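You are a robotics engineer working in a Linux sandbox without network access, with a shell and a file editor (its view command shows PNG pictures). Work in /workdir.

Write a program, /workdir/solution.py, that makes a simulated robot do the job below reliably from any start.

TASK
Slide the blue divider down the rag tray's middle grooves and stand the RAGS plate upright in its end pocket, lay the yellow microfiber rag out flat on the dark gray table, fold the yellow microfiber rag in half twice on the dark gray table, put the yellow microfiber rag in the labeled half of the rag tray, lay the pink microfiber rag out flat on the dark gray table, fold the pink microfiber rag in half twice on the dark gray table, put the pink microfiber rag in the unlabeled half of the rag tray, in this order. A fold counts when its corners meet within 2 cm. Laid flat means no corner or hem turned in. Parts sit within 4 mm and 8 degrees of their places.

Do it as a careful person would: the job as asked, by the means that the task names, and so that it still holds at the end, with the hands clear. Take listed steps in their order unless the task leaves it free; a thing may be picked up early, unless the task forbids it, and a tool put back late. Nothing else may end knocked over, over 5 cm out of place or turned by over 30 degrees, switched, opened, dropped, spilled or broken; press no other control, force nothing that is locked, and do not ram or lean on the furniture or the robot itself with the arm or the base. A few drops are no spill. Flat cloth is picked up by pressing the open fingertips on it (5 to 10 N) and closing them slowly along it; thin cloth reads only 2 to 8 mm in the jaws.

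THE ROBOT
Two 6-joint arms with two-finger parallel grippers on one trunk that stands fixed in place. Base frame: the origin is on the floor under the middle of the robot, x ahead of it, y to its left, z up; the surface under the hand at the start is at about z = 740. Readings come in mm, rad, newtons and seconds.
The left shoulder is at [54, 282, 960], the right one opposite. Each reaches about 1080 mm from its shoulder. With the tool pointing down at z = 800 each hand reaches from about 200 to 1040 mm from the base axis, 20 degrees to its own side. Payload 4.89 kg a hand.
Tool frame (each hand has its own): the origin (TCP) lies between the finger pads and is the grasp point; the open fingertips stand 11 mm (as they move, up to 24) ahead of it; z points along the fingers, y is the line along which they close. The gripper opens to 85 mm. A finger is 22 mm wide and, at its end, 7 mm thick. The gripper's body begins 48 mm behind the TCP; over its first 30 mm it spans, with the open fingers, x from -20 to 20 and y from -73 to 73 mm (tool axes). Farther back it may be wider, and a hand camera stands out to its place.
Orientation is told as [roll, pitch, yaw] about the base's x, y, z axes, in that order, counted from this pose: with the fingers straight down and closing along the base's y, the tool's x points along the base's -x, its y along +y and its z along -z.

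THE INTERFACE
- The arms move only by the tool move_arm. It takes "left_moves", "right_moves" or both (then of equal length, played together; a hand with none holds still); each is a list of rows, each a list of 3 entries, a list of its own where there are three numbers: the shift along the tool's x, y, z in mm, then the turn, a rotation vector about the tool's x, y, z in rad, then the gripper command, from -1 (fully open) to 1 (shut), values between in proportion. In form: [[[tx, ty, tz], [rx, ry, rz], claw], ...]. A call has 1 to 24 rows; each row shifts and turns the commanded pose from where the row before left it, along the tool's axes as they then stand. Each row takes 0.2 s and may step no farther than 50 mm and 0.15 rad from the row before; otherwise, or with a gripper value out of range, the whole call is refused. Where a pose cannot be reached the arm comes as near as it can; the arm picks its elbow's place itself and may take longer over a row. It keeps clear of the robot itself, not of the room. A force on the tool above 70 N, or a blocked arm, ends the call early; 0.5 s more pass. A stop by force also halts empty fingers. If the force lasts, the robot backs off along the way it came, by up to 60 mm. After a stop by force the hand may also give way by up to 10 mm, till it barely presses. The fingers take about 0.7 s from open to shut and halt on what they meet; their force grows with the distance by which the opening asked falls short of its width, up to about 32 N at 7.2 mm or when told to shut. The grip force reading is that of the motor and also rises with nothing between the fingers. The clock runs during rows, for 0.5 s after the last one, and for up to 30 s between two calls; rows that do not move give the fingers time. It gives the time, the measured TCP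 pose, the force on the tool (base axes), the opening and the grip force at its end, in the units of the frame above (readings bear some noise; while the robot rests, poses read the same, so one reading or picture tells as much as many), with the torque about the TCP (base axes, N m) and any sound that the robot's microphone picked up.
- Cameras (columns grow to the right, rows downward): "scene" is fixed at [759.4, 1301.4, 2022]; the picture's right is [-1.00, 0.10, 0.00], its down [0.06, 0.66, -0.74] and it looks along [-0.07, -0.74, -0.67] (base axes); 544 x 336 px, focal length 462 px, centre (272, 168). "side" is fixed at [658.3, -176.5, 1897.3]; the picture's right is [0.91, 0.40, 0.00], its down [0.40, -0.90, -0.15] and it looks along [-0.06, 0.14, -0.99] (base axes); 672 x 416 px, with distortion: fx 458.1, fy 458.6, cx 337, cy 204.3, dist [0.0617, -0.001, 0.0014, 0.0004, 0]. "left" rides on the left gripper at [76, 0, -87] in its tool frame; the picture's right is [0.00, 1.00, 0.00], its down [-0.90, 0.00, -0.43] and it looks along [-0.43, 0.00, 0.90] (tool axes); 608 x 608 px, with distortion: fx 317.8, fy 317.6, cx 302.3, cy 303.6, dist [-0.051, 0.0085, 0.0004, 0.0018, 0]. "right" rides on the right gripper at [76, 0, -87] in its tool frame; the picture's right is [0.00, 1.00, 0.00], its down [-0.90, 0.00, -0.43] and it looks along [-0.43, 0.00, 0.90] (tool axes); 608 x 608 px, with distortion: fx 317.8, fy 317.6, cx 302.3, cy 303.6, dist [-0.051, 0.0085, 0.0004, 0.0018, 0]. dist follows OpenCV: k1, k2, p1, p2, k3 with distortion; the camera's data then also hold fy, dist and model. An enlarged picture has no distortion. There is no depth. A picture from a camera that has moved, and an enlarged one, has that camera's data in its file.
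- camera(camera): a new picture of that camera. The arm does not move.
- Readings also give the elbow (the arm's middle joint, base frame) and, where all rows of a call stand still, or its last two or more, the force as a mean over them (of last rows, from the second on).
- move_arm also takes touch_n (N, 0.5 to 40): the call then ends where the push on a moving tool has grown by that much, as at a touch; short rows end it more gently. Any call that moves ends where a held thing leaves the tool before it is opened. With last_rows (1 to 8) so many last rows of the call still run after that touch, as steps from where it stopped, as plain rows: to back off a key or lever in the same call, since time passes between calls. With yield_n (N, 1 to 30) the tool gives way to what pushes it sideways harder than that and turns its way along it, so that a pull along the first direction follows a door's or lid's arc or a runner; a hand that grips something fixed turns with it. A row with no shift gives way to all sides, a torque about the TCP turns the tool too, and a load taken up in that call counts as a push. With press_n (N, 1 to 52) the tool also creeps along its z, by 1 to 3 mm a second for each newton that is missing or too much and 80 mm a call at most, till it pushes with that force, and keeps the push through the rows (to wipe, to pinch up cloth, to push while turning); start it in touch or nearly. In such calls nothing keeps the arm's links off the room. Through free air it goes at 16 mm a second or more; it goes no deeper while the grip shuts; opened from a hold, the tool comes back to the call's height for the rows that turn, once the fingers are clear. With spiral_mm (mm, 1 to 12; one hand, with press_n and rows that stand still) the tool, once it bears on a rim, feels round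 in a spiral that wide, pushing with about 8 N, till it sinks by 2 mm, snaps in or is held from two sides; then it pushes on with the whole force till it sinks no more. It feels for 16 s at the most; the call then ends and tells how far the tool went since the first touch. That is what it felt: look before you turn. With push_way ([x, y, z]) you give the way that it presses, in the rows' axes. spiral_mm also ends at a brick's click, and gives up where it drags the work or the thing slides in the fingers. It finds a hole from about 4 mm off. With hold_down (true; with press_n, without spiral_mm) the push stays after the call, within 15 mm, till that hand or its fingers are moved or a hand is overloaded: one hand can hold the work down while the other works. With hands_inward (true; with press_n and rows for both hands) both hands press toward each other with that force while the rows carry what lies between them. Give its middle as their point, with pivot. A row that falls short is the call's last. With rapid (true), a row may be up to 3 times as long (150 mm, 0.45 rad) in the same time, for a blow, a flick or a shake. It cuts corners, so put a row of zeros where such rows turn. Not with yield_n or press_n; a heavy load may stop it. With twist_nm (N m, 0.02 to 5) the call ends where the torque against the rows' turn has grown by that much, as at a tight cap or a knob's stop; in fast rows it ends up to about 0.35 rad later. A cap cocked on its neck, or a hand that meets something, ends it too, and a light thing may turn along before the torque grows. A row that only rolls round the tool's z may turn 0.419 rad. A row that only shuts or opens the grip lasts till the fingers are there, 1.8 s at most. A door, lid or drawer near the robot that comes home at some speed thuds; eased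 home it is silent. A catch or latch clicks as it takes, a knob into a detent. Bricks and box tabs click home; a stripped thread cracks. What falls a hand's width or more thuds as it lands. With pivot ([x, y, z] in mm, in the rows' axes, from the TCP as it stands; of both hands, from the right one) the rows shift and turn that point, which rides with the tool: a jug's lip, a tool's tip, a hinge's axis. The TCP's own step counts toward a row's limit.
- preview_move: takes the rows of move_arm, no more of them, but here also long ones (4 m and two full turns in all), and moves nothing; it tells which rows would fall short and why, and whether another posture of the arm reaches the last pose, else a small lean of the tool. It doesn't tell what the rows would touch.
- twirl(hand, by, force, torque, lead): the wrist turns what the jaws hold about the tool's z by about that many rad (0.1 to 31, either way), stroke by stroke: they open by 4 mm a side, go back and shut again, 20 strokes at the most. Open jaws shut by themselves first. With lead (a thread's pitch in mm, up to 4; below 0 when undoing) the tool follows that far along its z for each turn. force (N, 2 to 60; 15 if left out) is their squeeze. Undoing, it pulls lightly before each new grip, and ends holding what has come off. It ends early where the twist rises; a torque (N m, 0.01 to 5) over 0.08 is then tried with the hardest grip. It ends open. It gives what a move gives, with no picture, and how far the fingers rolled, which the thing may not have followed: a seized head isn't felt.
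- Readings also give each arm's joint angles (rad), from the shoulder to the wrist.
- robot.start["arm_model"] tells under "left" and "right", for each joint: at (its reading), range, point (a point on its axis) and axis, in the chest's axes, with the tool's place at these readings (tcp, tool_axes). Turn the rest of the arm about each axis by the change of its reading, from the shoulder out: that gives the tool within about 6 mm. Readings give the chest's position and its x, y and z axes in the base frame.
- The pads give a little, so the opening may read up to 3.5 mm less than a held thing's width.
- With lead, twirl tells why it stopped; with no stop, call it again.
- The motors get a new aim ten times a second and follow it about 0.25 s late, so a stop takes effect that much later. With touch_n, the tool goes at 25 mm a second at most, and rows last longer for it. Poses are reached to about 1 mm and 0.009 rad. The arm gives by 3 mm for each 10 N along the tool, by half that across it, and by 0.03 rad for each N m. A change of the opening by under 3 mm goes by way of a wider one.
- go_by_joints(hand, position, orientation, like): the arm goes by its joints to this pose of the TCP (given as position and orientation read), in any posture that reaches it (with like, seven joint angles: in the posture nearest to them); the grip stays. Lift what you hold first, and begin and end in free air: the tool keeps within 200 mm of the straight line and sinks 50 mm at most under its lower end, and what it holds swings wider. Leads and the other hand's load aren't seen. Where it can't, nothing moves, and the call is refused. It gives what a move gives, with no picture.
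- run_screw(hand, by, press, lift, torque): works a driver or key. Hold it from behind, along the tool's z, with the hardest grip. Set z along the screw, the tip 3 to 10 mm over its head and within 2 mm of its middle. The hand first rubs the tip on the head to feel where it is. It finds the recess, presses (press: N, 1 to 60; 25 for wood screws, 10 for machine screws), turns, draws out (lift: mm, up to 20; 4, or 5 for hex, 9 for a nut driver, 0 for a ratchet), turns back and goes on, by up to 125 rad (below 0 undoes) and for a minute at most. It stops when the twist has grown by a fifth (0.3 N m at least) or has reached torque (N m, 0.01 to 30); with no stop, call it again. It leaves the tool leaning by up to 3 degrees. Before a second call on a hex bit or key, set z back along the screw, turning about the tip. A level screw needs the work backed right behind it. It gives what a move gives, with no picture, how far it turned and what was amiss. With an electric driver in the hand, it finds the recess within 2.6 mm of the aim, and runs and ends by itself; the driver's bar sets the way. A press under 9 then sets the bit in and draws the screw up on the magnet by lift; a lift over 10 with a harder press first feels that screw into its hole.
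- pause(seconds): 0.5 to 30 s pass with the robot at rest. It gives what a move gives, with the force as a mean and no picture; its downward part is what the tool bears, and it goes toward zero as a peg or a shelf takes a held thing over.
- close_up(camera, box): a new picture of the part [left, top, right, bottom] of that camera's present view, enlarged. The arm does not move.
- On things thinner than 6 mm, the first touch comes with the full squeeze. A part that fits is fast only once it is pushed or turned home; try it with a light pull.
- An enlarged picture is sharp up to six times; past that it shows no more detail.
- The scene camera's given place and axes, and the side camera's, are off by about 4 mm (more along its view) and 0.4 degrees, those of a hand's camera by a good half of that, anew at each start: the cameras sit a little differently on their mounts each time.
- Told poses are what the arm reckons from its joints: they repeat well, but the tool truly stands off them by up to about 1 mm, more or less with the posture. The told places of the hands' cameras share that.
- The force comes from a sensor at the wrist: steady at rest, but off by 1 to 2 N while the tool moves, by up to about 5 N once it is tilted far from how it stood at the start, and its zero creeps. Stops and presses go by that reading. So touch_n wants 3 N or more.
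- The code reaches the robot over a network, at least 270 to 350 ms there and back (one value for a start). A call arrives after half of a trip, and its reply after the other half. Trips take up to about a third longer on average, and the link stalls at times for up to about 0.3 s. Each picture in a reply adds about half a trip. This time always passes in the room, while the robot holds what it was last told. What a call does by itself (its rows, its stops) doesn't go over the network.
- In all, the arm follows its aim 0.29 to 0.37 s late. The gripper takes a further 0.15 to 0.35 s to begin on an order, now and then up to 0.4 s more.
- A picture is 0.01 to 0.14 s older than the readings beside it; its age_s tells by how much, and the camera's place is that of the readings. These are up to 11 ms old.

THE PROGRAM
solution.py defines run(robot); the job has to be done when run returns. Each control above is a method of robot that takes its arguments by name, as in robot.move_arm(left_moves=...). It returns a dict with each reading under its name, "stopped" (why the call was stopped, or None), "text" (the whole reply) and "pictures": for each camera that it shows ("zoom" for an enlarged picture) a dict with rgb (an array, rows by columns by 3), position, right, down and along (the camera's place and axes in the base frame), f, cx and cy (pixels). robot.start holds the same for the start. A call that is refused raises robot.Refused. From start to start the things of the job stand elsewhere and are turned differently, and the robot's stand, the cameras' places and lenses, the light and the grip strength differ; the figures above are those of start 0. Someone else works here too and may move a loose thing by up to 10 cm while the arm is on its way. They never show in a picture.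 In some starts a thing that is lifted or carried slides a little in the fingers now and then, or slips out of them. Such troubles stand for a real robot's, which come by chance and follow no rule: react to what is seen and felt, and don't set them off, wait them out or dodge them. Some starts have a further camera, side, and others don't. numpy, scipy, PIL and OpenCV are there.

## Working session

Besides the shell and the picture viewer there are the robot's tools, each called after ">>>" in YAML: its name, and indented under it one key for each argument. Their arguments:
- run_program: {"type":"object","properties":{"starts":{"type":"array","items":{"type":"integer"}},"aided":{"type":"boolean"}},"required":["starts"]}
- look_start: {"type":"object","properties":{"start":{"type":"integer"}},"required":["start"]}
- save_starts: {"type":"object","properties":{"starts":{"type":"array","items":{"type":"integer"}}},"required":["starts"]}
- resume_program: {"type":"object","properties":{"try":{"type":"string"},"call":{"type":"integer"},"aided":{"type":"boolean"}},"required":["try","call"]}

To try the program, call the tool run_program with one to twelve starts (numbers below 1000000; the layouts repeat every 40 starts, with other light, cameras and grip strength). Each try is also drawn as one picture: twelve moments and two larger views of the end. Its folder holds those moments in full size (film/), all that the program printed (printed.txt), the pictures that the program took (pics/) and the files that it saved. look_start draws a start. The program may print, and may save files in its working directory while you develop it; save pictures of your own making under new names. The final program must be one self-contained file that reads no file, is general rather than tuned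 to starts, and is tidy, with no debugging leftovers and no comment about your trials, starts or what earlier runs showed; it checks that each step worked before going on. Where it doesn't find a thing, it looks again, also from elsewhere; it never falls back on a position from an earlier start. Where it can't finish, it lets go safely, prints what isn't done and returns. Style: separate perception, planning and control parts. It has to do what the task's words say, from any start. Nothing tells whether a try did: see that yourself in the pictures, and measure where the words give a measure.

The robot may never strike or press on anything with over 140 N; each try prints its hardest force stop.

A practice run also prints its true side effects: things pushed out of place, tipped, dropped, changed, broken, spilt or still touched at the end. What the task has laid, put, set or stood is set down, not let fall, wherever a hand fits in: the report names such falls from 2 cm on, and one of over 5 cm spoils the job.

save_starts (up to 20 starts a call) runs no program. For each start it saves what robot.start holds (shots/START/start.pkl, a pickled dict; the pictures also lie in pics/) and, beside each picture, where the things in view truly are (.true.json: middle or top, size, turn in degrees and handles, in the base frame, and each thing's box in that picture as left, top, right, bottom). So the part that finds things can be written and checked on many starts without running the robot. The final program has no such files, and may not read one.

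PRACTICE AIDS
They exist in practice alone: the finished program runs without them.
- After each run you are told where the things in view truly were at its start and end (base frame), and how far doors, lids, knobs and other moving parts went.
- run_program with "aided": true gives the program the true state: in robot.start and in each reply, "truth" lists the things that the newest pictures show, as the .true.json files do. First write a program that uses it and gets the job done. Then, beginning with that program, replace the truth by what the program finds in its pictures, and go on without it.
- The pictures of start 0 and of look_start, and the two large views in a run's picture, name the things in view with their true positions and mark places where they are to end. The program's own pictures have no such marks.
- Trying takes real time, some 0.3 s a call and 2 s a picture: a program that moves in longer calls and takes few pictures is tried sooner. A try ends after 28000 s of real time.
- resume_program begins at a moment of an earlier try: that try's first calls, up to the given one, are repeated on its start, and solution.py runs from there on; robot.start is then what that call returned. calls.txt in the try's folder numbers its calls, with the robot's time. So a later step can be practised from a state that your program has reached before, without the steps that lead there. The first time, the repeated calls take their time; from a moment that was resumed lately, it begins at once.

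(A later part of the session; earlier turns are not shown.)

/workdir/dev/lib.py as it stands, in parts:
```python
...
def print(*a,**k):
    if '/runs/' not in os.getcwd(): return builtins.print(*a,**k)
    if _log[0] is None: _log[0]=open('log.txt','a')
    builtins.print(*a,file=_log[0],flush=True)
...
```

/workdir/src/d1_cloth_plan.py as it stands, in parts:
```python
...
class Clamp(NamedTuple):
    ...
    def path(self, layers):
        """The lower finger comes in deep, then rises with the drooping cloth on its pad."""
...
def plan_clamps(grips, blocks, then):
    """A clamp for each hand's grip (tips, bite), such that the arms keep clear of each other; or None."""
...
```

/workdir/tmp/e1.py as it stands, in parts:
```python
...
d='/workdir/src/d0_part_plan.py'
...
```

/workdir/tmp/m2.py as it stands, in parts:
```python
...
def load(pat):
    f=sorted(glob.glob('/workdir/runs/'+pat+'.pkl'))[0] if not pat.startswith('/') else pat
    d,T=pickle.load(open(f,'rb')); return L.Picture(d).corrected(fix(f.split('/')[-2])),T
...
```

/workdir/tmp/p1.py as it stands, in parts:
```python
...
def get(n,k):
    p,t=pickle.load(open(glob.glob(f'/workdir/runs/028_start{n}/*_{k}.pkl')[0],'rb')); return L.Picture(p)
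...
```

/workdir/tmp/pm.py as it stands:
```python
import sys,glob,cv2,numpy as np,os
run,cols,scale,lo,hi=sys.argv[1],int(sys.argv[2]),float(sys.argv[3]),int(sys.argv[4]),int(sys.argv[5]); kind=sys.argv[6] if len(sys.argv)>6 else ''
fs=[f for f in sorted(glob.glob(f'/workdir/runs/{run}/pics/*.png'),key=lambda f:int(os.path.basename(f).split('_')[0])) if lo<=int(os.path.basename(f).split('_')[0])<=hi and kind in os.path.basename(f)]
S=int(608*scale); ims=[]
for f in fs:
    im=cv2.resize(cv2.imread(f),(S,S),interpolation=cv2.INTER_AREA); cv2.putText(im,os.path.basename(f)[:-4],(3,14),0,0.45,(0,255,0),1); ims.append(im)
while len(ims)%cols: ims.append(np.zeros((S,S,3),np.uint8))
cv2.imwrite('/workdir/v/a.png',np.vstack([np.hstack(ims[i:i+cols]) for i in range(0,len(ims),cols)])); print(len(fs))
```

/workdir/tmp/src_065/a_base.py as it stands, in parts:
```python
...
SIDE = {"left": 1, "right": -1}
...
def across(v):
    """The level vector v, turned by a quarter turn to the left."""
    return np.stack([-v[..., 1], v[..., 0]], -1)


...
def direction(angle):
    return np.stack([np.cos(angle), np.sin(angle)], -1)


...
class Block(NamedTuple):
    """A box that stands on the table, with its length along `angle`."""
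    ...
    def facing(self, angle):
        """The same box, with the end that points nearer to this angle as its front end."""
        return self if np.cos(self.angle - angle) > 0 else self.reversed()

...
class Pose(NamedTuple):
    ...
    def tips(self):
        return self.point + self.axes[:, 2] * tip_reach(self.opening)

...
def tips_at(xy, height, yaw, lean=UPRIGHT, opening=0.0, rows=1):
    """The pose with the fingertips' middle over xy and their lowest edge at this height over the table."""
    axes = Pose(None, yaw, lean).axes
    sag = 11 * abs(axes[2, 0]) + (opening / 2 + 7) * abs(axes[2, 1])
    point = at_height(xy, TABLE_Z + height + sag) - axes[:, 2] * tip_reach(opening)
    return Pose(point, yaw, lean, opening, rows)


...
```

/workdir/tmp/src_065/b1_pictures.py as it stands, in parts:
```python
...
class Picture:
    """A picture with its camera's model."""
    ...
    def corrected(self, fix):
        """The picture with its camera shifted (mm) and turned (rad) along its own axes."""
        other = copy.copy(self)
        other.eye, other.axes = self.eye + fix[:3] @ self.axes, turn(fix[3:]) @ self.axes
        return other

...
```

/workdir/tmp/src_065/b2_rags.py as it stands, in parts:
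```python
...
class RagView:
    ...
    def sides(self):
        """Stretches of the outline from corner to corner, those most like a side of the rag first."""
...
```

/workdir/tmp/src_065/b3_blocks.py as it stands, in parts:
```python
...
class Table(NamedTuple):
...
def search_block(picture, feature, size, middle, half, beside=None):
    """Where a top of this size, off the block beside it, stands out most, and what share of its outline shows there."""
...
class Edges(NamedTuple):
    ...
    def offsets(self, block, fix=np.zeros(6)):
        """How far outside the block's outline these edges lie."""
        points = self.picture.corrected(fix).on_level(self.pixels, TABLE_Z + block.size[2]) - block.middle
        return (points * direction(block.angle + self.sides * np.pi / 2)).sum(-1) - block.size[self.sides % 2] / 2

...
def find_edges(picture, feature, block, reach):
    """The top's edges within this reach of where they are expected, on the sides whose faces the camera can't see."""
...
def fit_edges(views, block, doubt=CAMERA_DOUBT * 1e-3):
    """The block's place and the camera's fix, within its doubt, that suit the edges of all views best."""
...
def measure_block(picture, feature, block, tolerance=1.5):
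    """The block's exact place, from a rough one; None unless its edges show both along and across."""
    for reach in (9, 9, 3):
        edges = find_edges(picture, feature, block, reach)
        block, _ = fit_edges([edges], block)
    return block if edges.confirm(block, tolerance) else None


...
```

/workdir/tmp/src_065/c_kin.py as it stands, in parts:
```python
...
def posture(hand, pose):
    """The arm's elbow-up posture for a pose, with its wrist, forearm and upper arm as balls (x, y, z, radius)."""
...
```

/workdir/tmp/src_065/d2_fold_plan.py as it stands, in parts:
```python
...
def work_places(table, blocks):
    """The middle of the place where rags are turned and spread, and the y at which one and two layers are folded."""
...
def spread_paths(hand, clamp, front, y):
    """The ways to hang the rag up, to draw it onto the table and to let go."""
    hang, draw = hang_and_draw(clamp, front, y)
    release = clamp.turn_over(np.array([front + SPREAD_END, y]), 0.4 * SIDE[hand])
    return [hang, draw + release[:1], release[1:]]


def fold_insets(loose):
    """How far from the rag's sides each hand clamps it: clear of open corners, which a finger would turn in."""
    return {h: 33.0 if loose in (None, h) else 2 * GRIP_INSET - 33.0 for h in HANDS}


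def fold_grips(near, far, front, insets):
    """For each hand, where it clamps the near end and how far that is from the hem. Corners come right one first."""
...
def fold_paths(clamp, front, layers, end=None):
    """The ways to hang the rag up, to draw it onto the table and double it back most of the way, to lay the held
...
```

View /workdir/v/b.png

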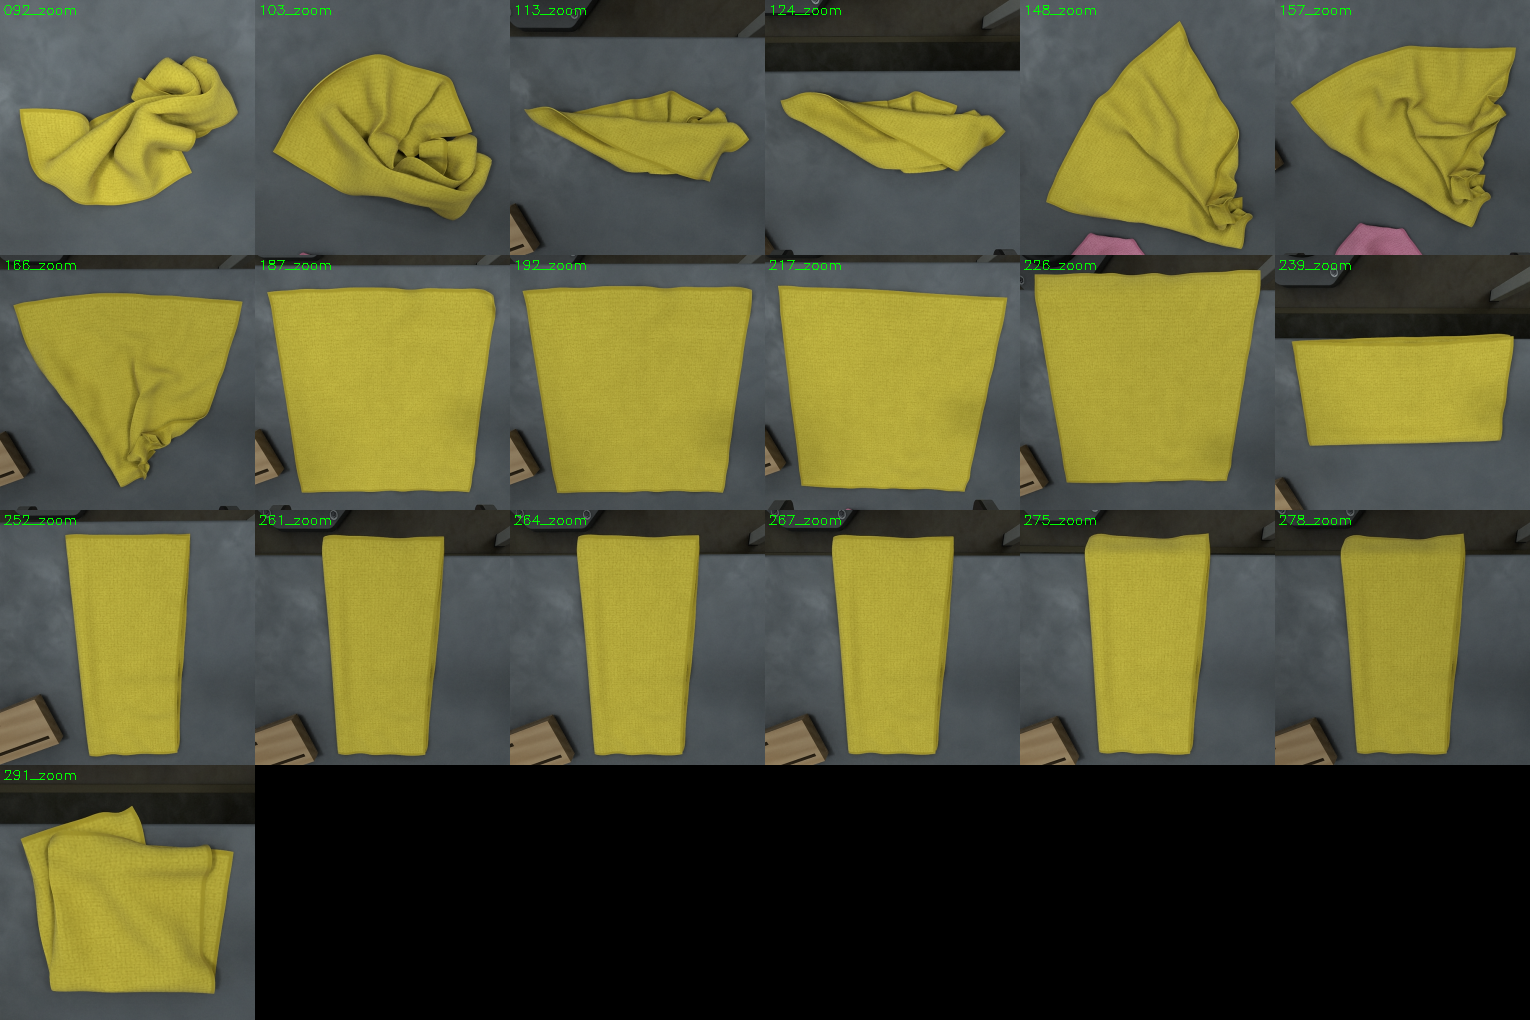

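View /workdir/v/c.png

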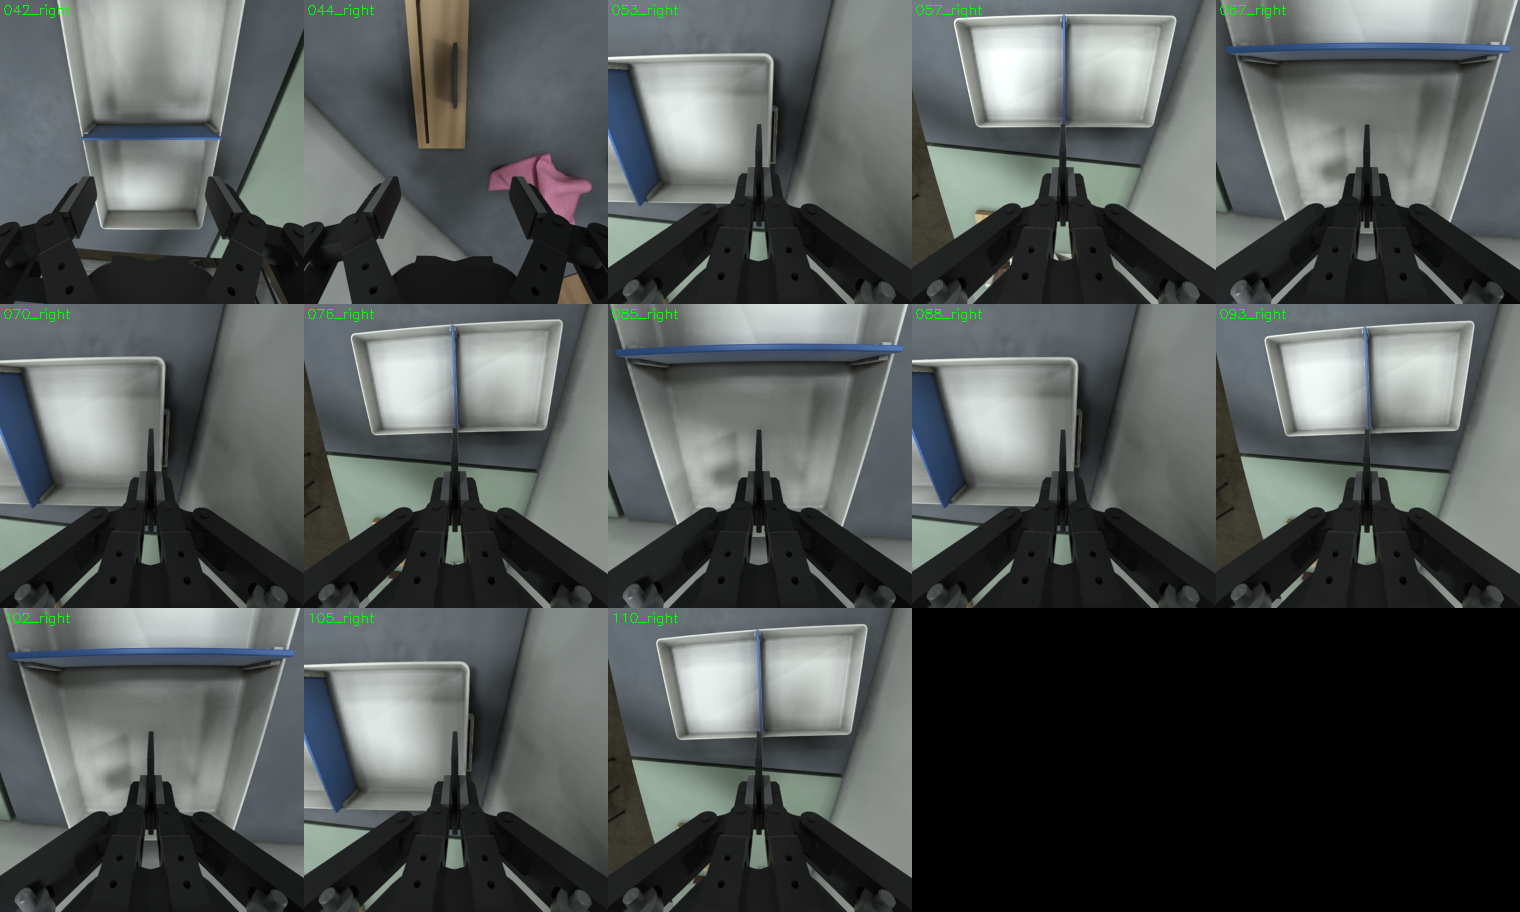

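View /workdir/v/d.png

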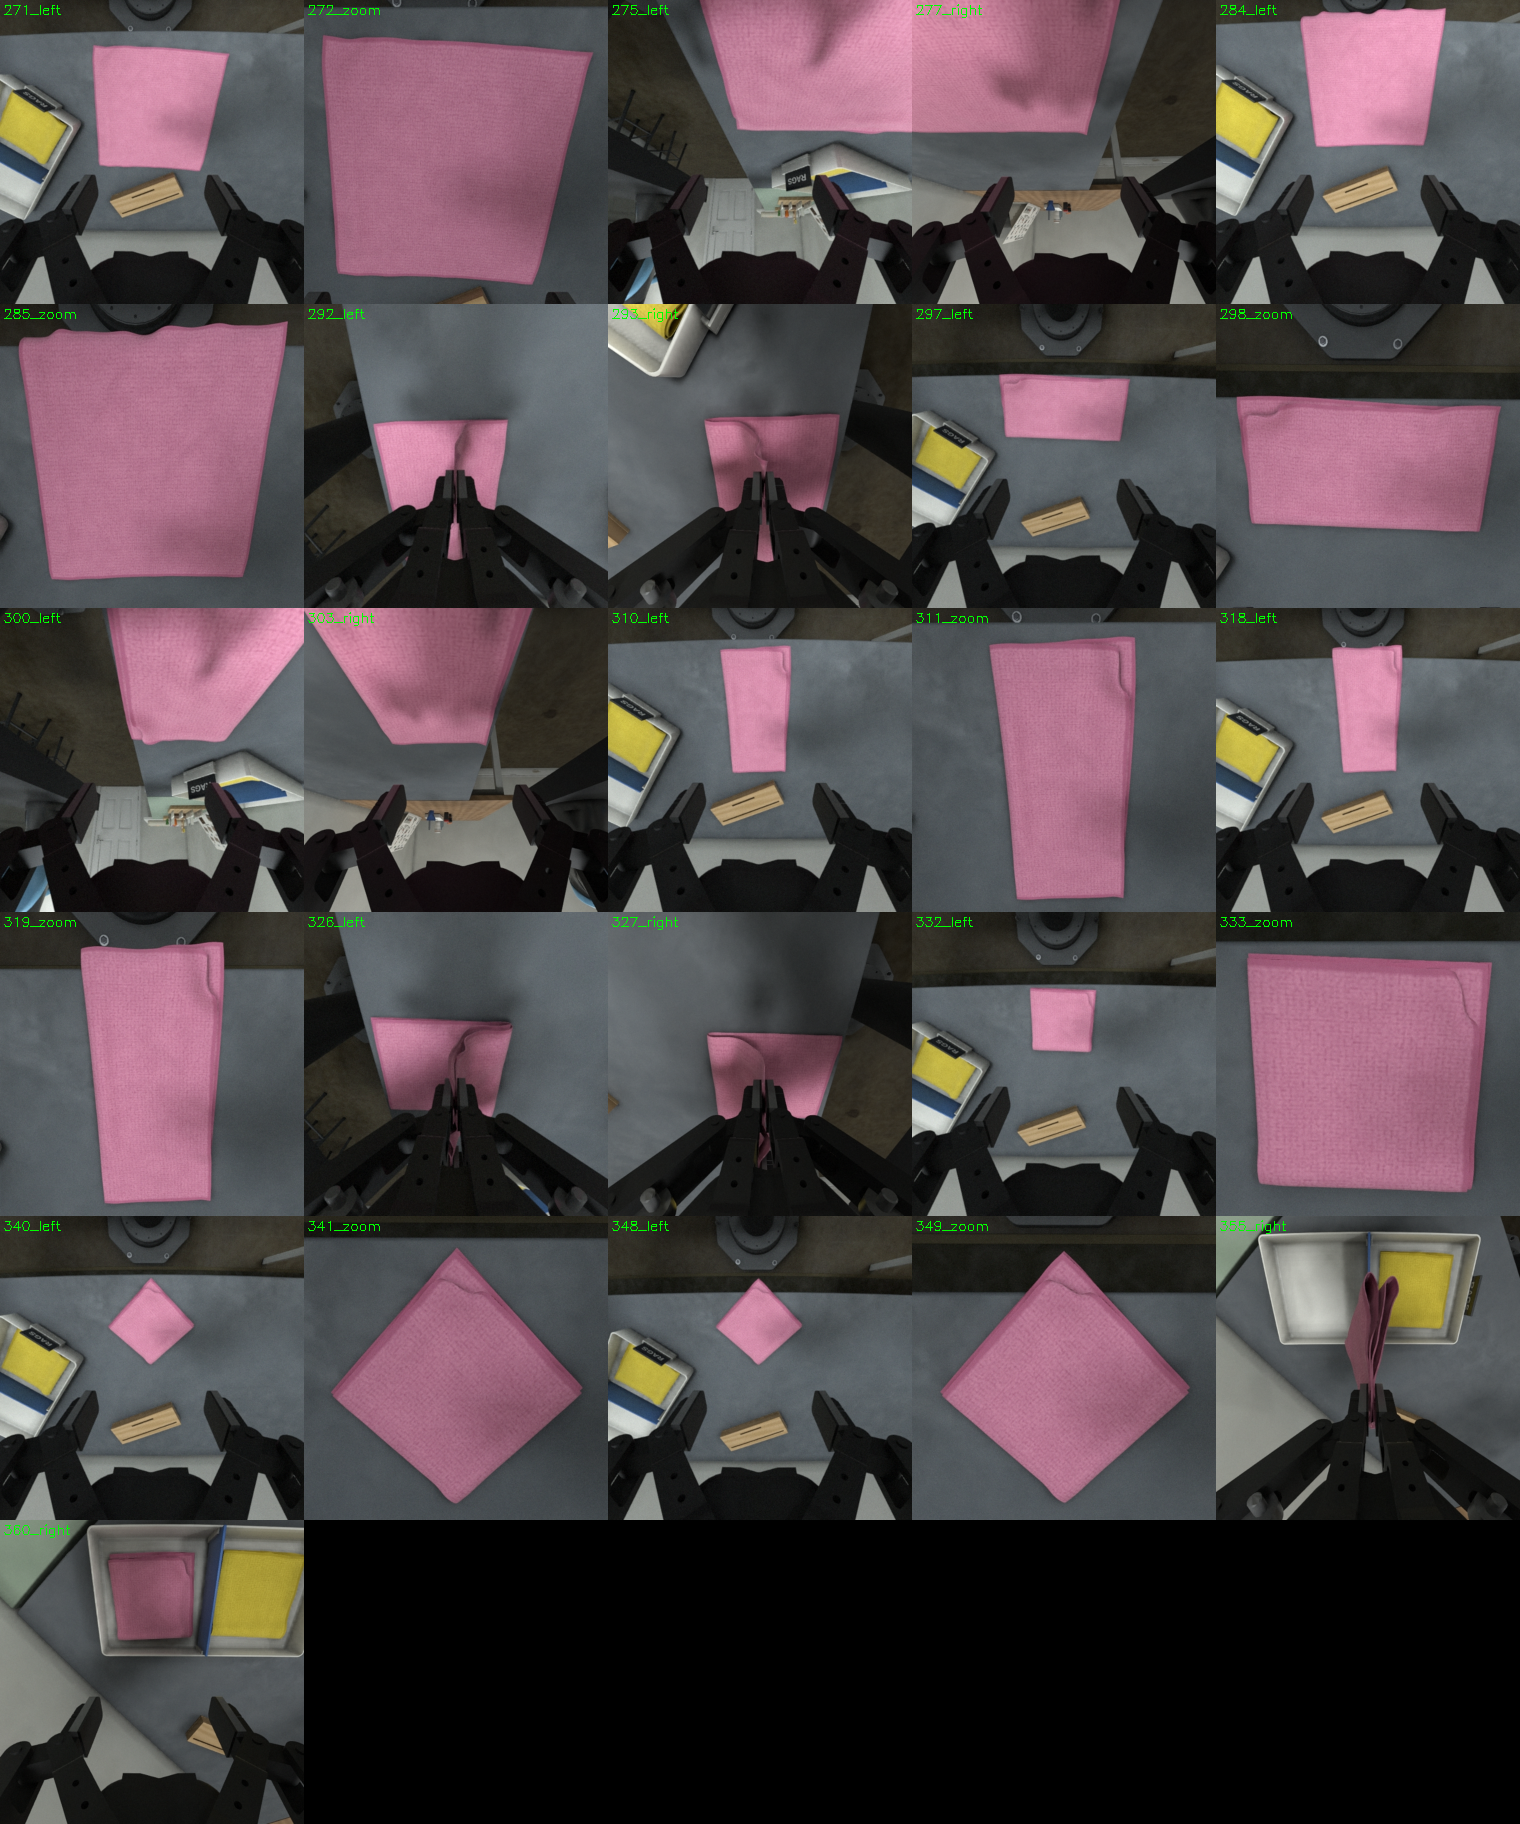

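View /workdir/v/a.png

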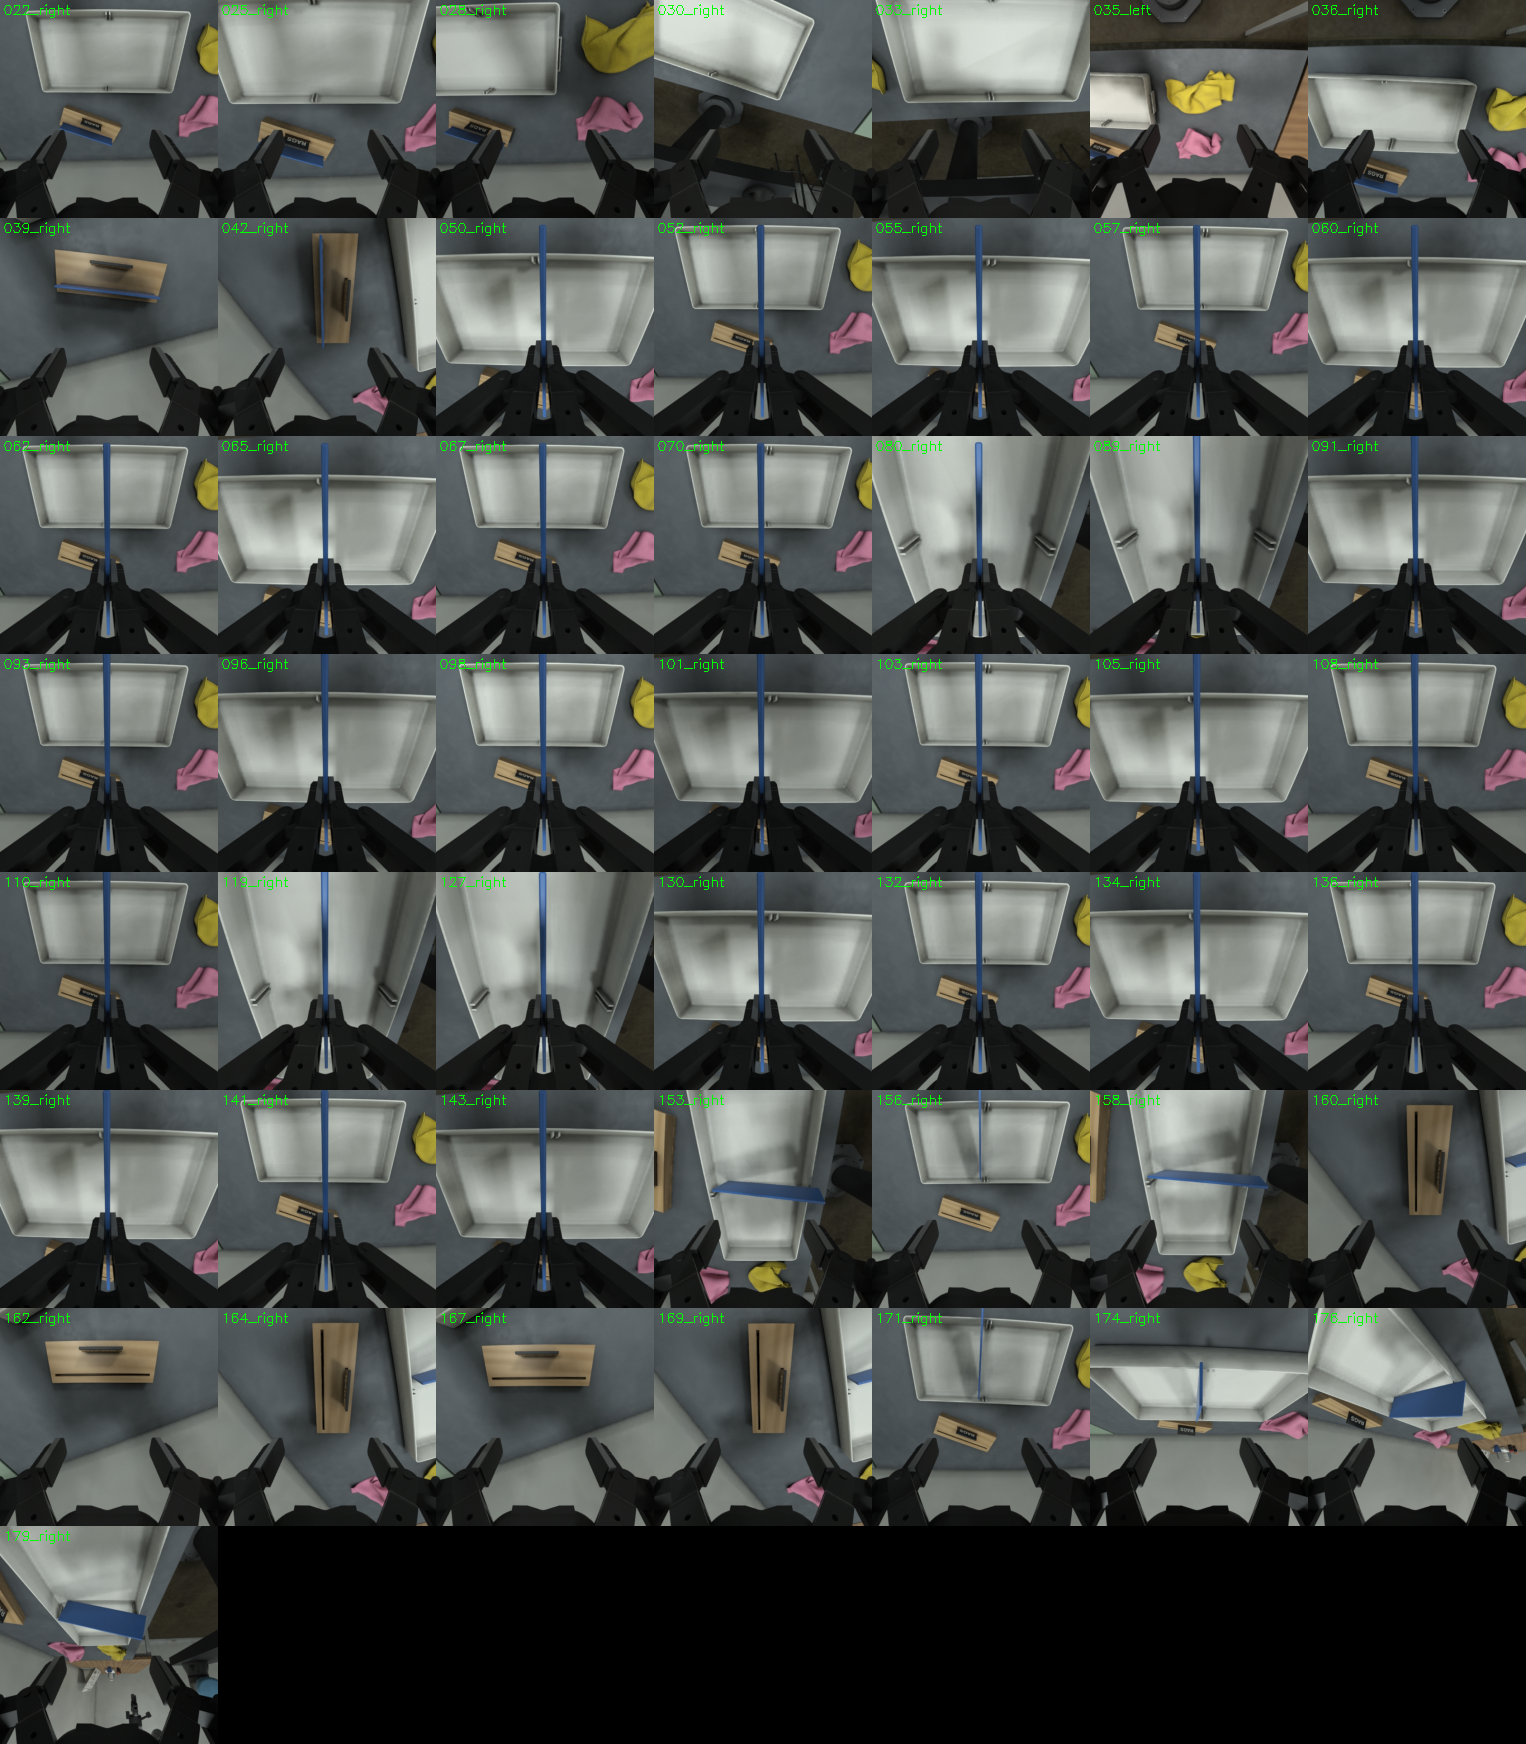

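```bash
cd /workdir; cat tmp/p3.py; cat shots/32/pics/000_scene.true.json | head -c 700; cat runs/067_start37/pics/050_right.json; cat > tmp/q.py <<'EOF'
import sys,glob,json,importlib.util,numpy as np,cv2,os
np.set_printoptions(precision=2,suppress=True,linewidth=200)
src=''.join(open(f).read() for f in sorted(glob.glob('/workdir/src/[a-g]*.py')))
src=''.join(l for l in src.splitlines(True) if not l.rstrip().endswith('#dev'))
import types; L=types.ModuleType('L'); sys.modules['L']=L; exec(compile(src,'L','exec'),L.__dict__)
def truth(n):
    T={}
    for f in glob.glob(f'/workdir/shots/{n%40}/pics/*.true.json'):
        j=json.load(open(f)); j=j if isinstance(j,list) else j.get('things',j)
        T.update({t['name']:t for t in j})
    return T
def scene(n):
    T=truth(n); tab=np.array(T['dark gray table']['top']); table=L.Table(tab[0]-300,tab[1]+615)
    lab,unl=(np.array(T[k+' half of the rag tray']['top'][:2]) for k in('labeled','unlabeled'))
    a=np.radians(T['rag tray']['yaw']+90); a=a if L.direction(a)@(lab-unl)>0 else a+np.pi
    tray=L.Block(np.array(T['rag tray']['centre'][:2])-4.5*L.direction(a),a,L.TRAY_SIZE)
    dv,pl=(np.array(T[k]['centre'][:2]) for k in('tray divider','label plate')); a=np.radians(T['tray divider']['yaw'])
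    a=a if L.across(L.direction(a))@(pl-dv)>0 else a+np.pi
    return table,tray,L.Block((dv+pl)/2,a,L.HOLDER_SIZE)
def pic(run,k,fix=np.zeros(6)):
    f=glob.glob(f'/workdir/runs/{run}/pics/{k:03d}_*.png')[0]; d=json.load(open(f[:-4]+'.json')); d['rgb']=cv2.imread(f)[...,::-1]
    return L.Picture(d).corrected(fix)
EOF
ls shots; cd tmp; python3 -c "
from q import *
for n in (32,35,33,37): print(n,scene(n))"
```

```text
from p1 import *
def scene(n):
    T=truth(n); tab=np.array(T['dark gray table']['top']); table=L.Table(tab[0]-300,tab[1]+615)
    lab,unl=(np.array(T[k+' half of the rag tray']['top'][:2]) for k in('labeled','unlabeled'))
    a=np.radians(T['rag tray']['yaw']+90); a=a if L.direction(a)@(lab-unl)>0 else a+np.pi
    tray=L.Block(np.array(T['rag tray']['centre'][:2])-4.5*L.direction(a),a,L.TRAY_SIZE)
    dv,pl=(np.array(T[k]['centre'][:2]) for k in('tray divider','label plate')); a=np.radians(T['tray divider']['yaw']); a=a if L.across(L.direction(a))@(pl-dv)>0 else a+np.pi
    return table,tray,L.Block((dv+pl)/2,a,L.HOLDER_SIZE)
if __name__=='__main__':
  for n in range(20):
    table,tray,holder=scene(n); out=[]
    for p in (L.DIVIDER,L.PLATE):
      try:
        a=L.reach_shift(L.grip_pose(p,p.seated(tray)).raised(50),tray,[holder],table)
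        if a is not None: L.shift_path(tray,tray.shifted(a)); tray=tray.shifted(a)
        b=L.reach_shift(L.grip_pose(p,p.standing(holder)).raised(30),holder,[tray],table)
        if b is not None: path=L.shift_path(holder,holder.shifted(b)); holder=holder.shifted(b); out.append(path[0].lean)
        out+=[a,b,np.round(L.plan_flips(p,p.standing(holder),p.seated(tray)))]
      except L.Trouble as e: out.append(str(e))
    print(n,table.front,tray.middle.round(),round(np.degrees(L.wrap(tray.angle))),holder.middle.round(),round(np.degrees(L.wrap(holder.angle))),round(L.gap_between(tray.outline,holder.outline)),*out)
{"time_s": 0.0, "things": [{"name": "rag tray", "centre": [671.0, -322.0, 765.0], "size": [196.0, 393.0, 50.0], "yaw": 100.0, "tilt": 0, "foot_top_z": [740.0, 790.0], "box": [235, 90, 392, 164]}, {"name": "tray divider", "centre": [663.0, -24.0, 775.0], "size": [188.0, 4.0, 58.0], "yaw": -85.0, "tilt": 0, "foot_top_z": [746.0, 804.0], "box": [230, 146, 273, 203]}, {"name": "label plate", "centre": [619.0, -28.0, 775.0], "size": [70.0, 5.0, 58.0], "yaw": -85.0, "tilt": 0, "foot_top_z": [746.0, 804.0], "box": [261, 163, 278, 193]}, {"name": "yellow microfiber rag", "centre": [442.0, 226.0, 762.0], "corners": [[464.0, 78.0, 741.0], [547.0, 163.0, 755.0], [423.0, 327.0, 752.0], [362.0, 271.0, 74{"position": [539.4, -143.5, 971.6], "right": [0.0333, 0.9994, -0.0048], "down": [0.9034, -0.0281, 0.428], "along": [0.4276, -0.0186, -0.9038], "f": 317.8, "cx": 302.3, "cy": 303.6, "fy": 317.6, "dist": [-0.051, 0.0085, 0.0004, 0.0018, 0], "model": "radial", "age_s": 0.097}0
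1
10
11
12
13
14
15
16
17
18
19
2
3
30
31
32
33
34
35
36
37
38
39
4
5
6
7
8
9
32 (Table(front=np.float64(350.0), left=np.float64(560.0)), Block(middle=array([ 666.57, -322.78]), angle=np.float64(6.457718232379019), size=array([384. , 196. ,  48.5])), Block(middle=array([641., -26.]), angle=np.float64(1.658062789394613), size=array([210.,  75.,  28.])))
35 (Table(front=np.float64(400.0), left=np.float64(610.0)), Block(middle=array([ 701.3 , -437.68]), angle=np.float64(3.4382986264288293), size=array([384. , 196. ,  48.5])), Block(middle=array([681.5,  49. ]), angle=np.float64(1.9373154697137058), size=array([210.,  75.,  28.])))
33 (Table(front=np.float64(350.0), left=np.float64(560.0)), Block(middle=array([ 705.53, -476.55]), angle=np.float64(6.405358354819189), size=array([384. , 196. ,  48.5])), Block(middle=array([ 748. , -101.5]), angle=np.float64(0.9773843811168246), size=array([210.,  75.,  28.])))
37 (Table(front=np.float64(450.0), left=np.float64(560.0)), Block(middle=array([ 613.76, -159.49]), angle=np.float64(7.801621756414653), size=array([384. , 196. ,  48.5])), Block(middle=array([ 842., -232.]), angle=np.float64(1.1344640137963142), size=array([210.,  75.,  28.])))
```

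```bash
cd /workdir/tmp; cat > q1.py <<'EOF'
from q import *
for n in (32,35):
    table,tray,holder=scene(n); blocks=[tray,holder,table.wall]
    spot,fy=L.work_places(table,blocks); print(n,spot,fy)
    f=table.front
    if n==32:
        g={h:(np.array([f+3,spot[1]+L.SIDE[h]*120]),25) for h in L.HANDS}
        c=L.plan_clamps(g,blocks,lambda h,c:L.spread_paths(h,c,f,c.tips[1])); print(c)
        pin=L.tips_at([f+14,spot[1]+123],56,0.0)
        for p in [pin]+c['left'].path(1):
            a=L.posture('left',p); print(p.point,round(p.yaw,2),p.lean,'span',round(817-a.spare_reach),'wr',a.links[0,:3],'j',a.links[1,:3],round(a.swivel,2),round(a.roll,2))
    else:
        for dy in range(-30,31,6):
          for loose in ('left','right'):
            y=fy[2]+dy; near=np.array([[f-20,y-73],[f-20,y+73]]); far=near+[294,0]
            c=L.plan_clamps(L.fold_grips(near,far,f,L.fold_insets(loose)),blocks,lambda h,c:L.fold_paths(c,f,2))
            print(dy,loose,c and [np.round(x[2:],2).tolist() for x in c.values()])
EOF
time python3 q1.py; cat > q2.py <<'EOF'
from q import *
table,tray,holder=scene(37); run='067_start37'
for ks in ((8,11,13,16),(25,28,30,33)):
    try:
        P=[pic(run,k) for k in ks]
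    except Exception as e: print(e); continue
    fix=np.zeros(6); t=tray
    for reach in (22,8,3):
        views=[L.find_edges(p.corrected(fix),L.brightness,t,reach)._replace(picture=p) for p in P]; t,fix=L.fit_edges(views,t,L.CAMERA_DOUBT)
    print(fix[:3],np.degrees(fix[3:]),t.middle,[[int((v.sides[abs(v.offsets(t,fix))<0.8]==s).sum()) for s in range(4)] for v in views])
for k in (50,55,60,65,91,143):
    P=pic(run,k,fix); b=t
    for r in (9,9,3):
        e=L.find_edges(P,L.brightness,b,r); b,_=L.fit_edges([e],b); print(k,r,[int((e.sides==s).sum()) for s in range(4)],[int((e.sides[abs(e.offsets(b))<1.5]==s).sum()) for s in range(4)],b.middle-t.middle)
EOF
ls ../runs/067_start37/pics/0[0-2]*.png | xargs -n1 basename | tr '\n' ' '; python3 q2.py
```

```text
32 [525. 330.] {1: np.float64(330.0), 2: np.float64(190.0)}
{'left': Clamp(tips=array([353., 450.]), bite=25, yaw=np.float64(1.5707963267948966), splay=0.8, slant=np.float64(0.7), last_slant=np.float64(-0.2)), 'right': Clamp(tips=array([353., 210.]), bite=25, yaw=np.float64(1.5707963267948966), splay=0.0, slant=np.float64(0.7), last_slant=np.float64(-0.2))}
[364.   453.   820.24] 0.0 [0. 0.] span 203 wr [ 364.    453.   1062.24] j [ 279.37  399.73 1062.24] -0.56 -0.56
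[339.02 458.16 803.12] 1.26 [-0.54  0.86] span 179 wr [230.4  631.76 932.07] j [ 220.04  568.35 1008.7 ] -1.41 -0.43
[339.02 458.16 736.46] 1.26 [-0.54  0.86] span 173 wr [230.4  631.76 865.41] j [220.04 568.35 942.04] -1.41 -0.43
[375.02 458.16 736.46] 1.26 [-0.54  0.86] span 195 wr [266.4  631.76 865.41] j [245.71 565.4  937.31] -1.27 -0.31
[373.89 458.74 744.3 ] 1.26 [-0.54  0.86] span 194 wr [265.28 632.34 873.26] j [244.96 566.07 945.34] -1.27 -0.31
[362.71 460.32 753.03] 1.26 [-0.54  0.86] span 188 wr [254.09 633.92 881.98] j [237.08 568.53 955.7 ] -1.32 -0.35
[358.59 464.85 776.24] 1.26 [-0.54  0.86] span 191 wr [249.97 638.45 905.19] j [234.45 573.47 979.6 ] -1.34 -0.37
[357.26 466.42 774.89] 1.26 [-0.54  0.86] span 191 wr [248.64 640.02 903.85] j [233.59 575.17 978.47] -1.34 -0.37
[343.58 467.5  764.74] 1.26 [-0.54  0.86] span 184 wr [234.96 641.1  893.7 ] j [223.76 577.42 969.98] -1.4 -0.42
[342.12 467.39 763.37] 1.26 [-0.54  0.86] span 183 wr [233.51 640.99 892.33] j [222.7  577.43 968.77] -1.4 -0.42
35 [575. 330.] {1: np.float64(330.0), 2: np.float64(290.0)}
-30 left [[-1.57, -0.15, 0.4, -0.2], [1.57, -0.45, 0.5, -0.2]]
-30 right None
-24 left None
-24 right [[-1.57, 0.8, 0.4, -0.2], [1.57, -0.1, 0.7, -0.1]]
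-18 left None
-18 right [[-1.57, 0.8, 0.4, -0.2], [1.57, -0.1, 0.7, -0.1]]
-12 left [[-1.57, 0.8, 0.4, -0.2], [1.57, -0.1, 0.7, -0.1]]
-12 right [[-1.57, 0.8, 0.4, -0.2], [1.57, -0.1, 0.7, -0.1]]
-6 left [[-1.57, 0.8, 0.4, -0.2], [1.57, -0.1, 0.7, -0.1]]
-6 right [[-1.57, 0.8, 0.45, -0.2], [1.57, -0.1, 0.7, 0.0]]
0 left [[-1.57, 0.8, 0.4, -0.2], [1.57, -0.1, 0.7, -0.1]]
0 right [[-1.57, 0.8, 0.45, -0.2], [1.57, -0.15, 0.7, -0.1]]
6 left [[-1.57, 0.8, 0.45, -0.2], [1.57, -0.1, 0.7, 0.0]]
6 right [[-1.57, 0.8, 0.45, -0.2], [1.57, -0.15, 0.7, -0.1]]
12 left [[-1.57, 0.8, 0.45, -0.2], [1.57, -0.15, 0.7, -0.1]]
12 right [[-1.57, 0.8, 0.5, -0.2], [1.57, -0.15, 0.7, 0.0]]
18 left [[-1.57, 0.8, 0.45, -0.2], [1.57, -0.15, 0.7, -0.1]]
18 right [[-1.57, 0.8, 0.45, -0.2], [1.57, -0.3, 0.6, -0.2]]
24 left [[-1.57, 0.8, 0.5, -0.2], [1.57, -0.15, 0.7, 0.0]]
24 right [[-1.57, 0.8, 0.45, -0.2], [1.57, -0.3, 0.6, -0.1]]
30 left [[-1.57, 0.8, 0.45, -0.2], [1.57, -0.3, 0.6, -0.2]]
30 right [[-1.57, 0.8, 0.45, -0.2], [1.57, -0.3, 0.6, -0.1]]
000_left.png 000_right.png 000_scene.png 000_side.png 002_left.png 003_right.png 006_right.png 008_right.png 011_right.png 013_right.png 016_right.png 018_left.png 019_right.png 022_right.png 025_right.png 028_right.png [ 1.08 -1.8   8.25] [ 0.1   0.12 -0.17] [ 613.38 -159.19] [[49, 0, 14, 50], [50, 26, 0, 43], [0, 43, 50, 10], [47, 50, 12, 0]]
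[ 1.17 -1.82  8.24] [ 0.1   0.15 -0.21] [ 613.46 -159.28] [[48, 0, 13, 50], [50, 21, 0, 44], [0, 44, 50, 10], [48, 50, 15, 0]]
50 9 [13, 38, 7, 40] [13, 38, 7, 40] [0.23 0.05]
50 9 [13, 38, 7, 40] [13, 38, 7, 40] [0.23 0.05]
50 3 [28, 38, 11, 40] [28, 38, 11, 40] [0.23 0.1 ]
55 9 [8, 39, 13, 40] [8, 39, 13, 40] [0.37 0.03]
55 9 [8, 39, 13, 40] [8, 39, 13, 40] [0.36 0.02]
55 3 [12, 39, 30, 40] [12, 39, 30, 40] [0.36 0.01]
60 9 [13, 39, 12, 40] [13, 39, 12, 40] [0.09 0.02]
60 9 [13, 39, 12, 40] [13, 39, 12, 40] [0.09 0.02]
60 3 [26, 39, 16, 40] [26, 39, 16, 40] [0.09 0.07]
65 9 [13, 39, 10, 40] [13, 39, 10, 40] [0.36 0.1 ]
65 9 [13, 39, 10, 40] [13, 39, 10, 40] [0.36 0.09]
65 3 [27, 39, 14, 40] [27, 39, 14, 40] [0.36 0.07]
91 9 [13, 39, 10, 40] [13, 39, 10, 40] [ 0.32 -0.06]
91 9 [13, 39, 10, 40] [13, 39, 10, 40] [ 0.32 -0.05]
91 3 [27, 39, 14, 40] [27, 39, 14, 40] [ 0.32 -0.03]
143 9 [7, 39, 13, 40] [7, 39, 13, 40] [0.19 0.06]
143 9 [7, 39, 13, 40] [7, 39, 13, 40] [0.19 0.06]
143 3 [11, 39, 31, 40] [11, 39, 31, 40] [0.19 0.05]
real	0m35.884s
user	0m35.837s
sys	0m0.059s
```

```bash
cd /workdir/tmp; cat > q2.py <<'EOF'
from q import *
table,tray,holder=scene(37); run='067_start37'
for k0,ks in ((6,(8,11,13,16)),(22,(25,28,30,33))):
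    p=pic(run,k0); found,score=L.search_block(p,L.brightness,L.TRAY_SIZE,tray.middle,320); t=L.measure_block(p,L.brightness,found.facing(tray.angle),3.5)
    print('see',found.middle,score,t and t.middle)
    P=[pic(run,k) for k in ks]
    fix=np.zeros(6)
    for reach in (22,8,3):
        views=[L.find_edges(p.corrected(fix),L.brightness,t,reach)._replace(picture=p) for p in P]; t,fix=L.fit_edges(views,t,L.CAMERA_DOUBT)
        print(fix[:3],np.degrees(fix[3:]),t.middle,[[int((v.sides[abs(v.offsets(t,fix))<0.8]==s).sum()) for s in range(4)] for v in views])
for k in (50,52,55,57,60,62):
    p=pic(run,k,fix)
    if k in (52,57,62):
        found,score=L.search_block(p,L.brightness,L.TRAY_SIZE,tray.middle,320); t=L.measure_block(p,L.brightness,found.facing(tray.angle),3.5)
        print(k,'see',found.middle,score,t and t.middle)
    else:
        b=t
        for r in (9,9,3):
            e=L.find_edges(p,L.brightness,b,r); b,_=L.fit_edges([e],b); print(k,r,[int((e.sides==s).sum()) for s in range(4)],[int((e.sides[abs(e.offsets(b))<1.5]==s).sum()) for s in range(4)],b.middle)
EOF
python3 q2.py; cd ..; python3 tmp/pm.py 067_start37 3 0.8 6 19 right; cp v/a.png v/b.png; python3 tmp/pm.py 067_start37 3 0.8 50 55 right; python3 -c "
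import cv2,numpy as np; cv2.imwrite('/workdir/v/a.png',np.vstack([cv2.imread('/workdir/v/b.png')[:486],cv2.imread('/workdir/v/a.png')]))"
```

```text
see [ 610.76 -135.49] 0.68250054 [ 611.8  -132.88]
[  9.13  -2.26 -11.95] [0.41 1.07 0.49] [ 614.46 -145.8 ] [[13, 0, 0, 47], [0, 0, 0, 44], [0, 41, 20, 0], [13, 48, 0, 0]]
[  5.01  -2.06 -18.33] [0.43 0.54 0.43] [ 614.6  -142.42] [[26, 0, 0, 50], [0, 8, 0, 47], [0, 44, 1, 0], [13, 50, 0, 0]]
[  0.39  -0.78 -19.  ] [ 0.17 -0.23  0.41] [ 614.59 -141.45] [[50, 0, 21, 50], [0, 10, 0, 48], [0, 44, 0, 3], [50, 50, 14, 0]]
see [ 610.76 -135.49] 0.65816844 [ 613.23 -133.78]
[  9.21  -2.12 -11.55] [0.36 1.04 0.48] [ 614.42 -146.12] [[13, 0, 0, 47], [0, 0, 0, 44], [0, 41, 20, 0], [13, 48, 0, 0]]
[ 14.6    1.38 -11.34] [-0.42  1.75  0.9 ] [ 614.49 -145.96] [[13, 0, 0, 50], [1, 6, 0, 48], [0, 45, 8, 0], [25, 50, 0, 0]]
[16.87  1.01 -9.48] [-0.36  2.18  0.91] [ 614.47 -146.6 ] [[23, 0, 0, 50], [19, 5, 0, 49], [0, 45, 37, 0], [50, 50, 0, 0]]
50 9 [13, 20, 0, 20] [13, 4, 0, 4] [ 605.03 -136.84]
50 9 [13, 37, 0, 16] [13, 37, 0, 0] [ 605.55 -140.93]
50 3 [27, 43, 0, 2] [27, 43, 0, 1] [ 605.42 -141.12]
52 see [ 613.76 -177.49] 0.5605964 [ 610.26 -175.08]
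55 9 [0, 43, 13, 19] [0, 43, 13, 0] [ 604.34 -175.23]
55 9 [0, 42, 13, 2] [0, 42, 13, 0] [ 604.11 -175.45]
55 3 [0, 44, 28, 1] [0, 44, 28, 0] [ 604.11 -175.77]
57 see [ 616.76 -144.49] 0.5458262 [ 610.78 -150.74]
60 9 [13, 43, 0, 17] [13, 43, 0, 0] [ 605.89 -141.25]
60 9 [13, 43, 0, 5] [13, 43, 0, 0] [ 605.71 -141.28]
60 3 [25, 44, 0, 1] [25, 44, 0, 0] [ 605.69 -141.2 ]
62 see [ 616.76 -144.49] 0.56623167 [ 611.14 -150.91]
6
3
```

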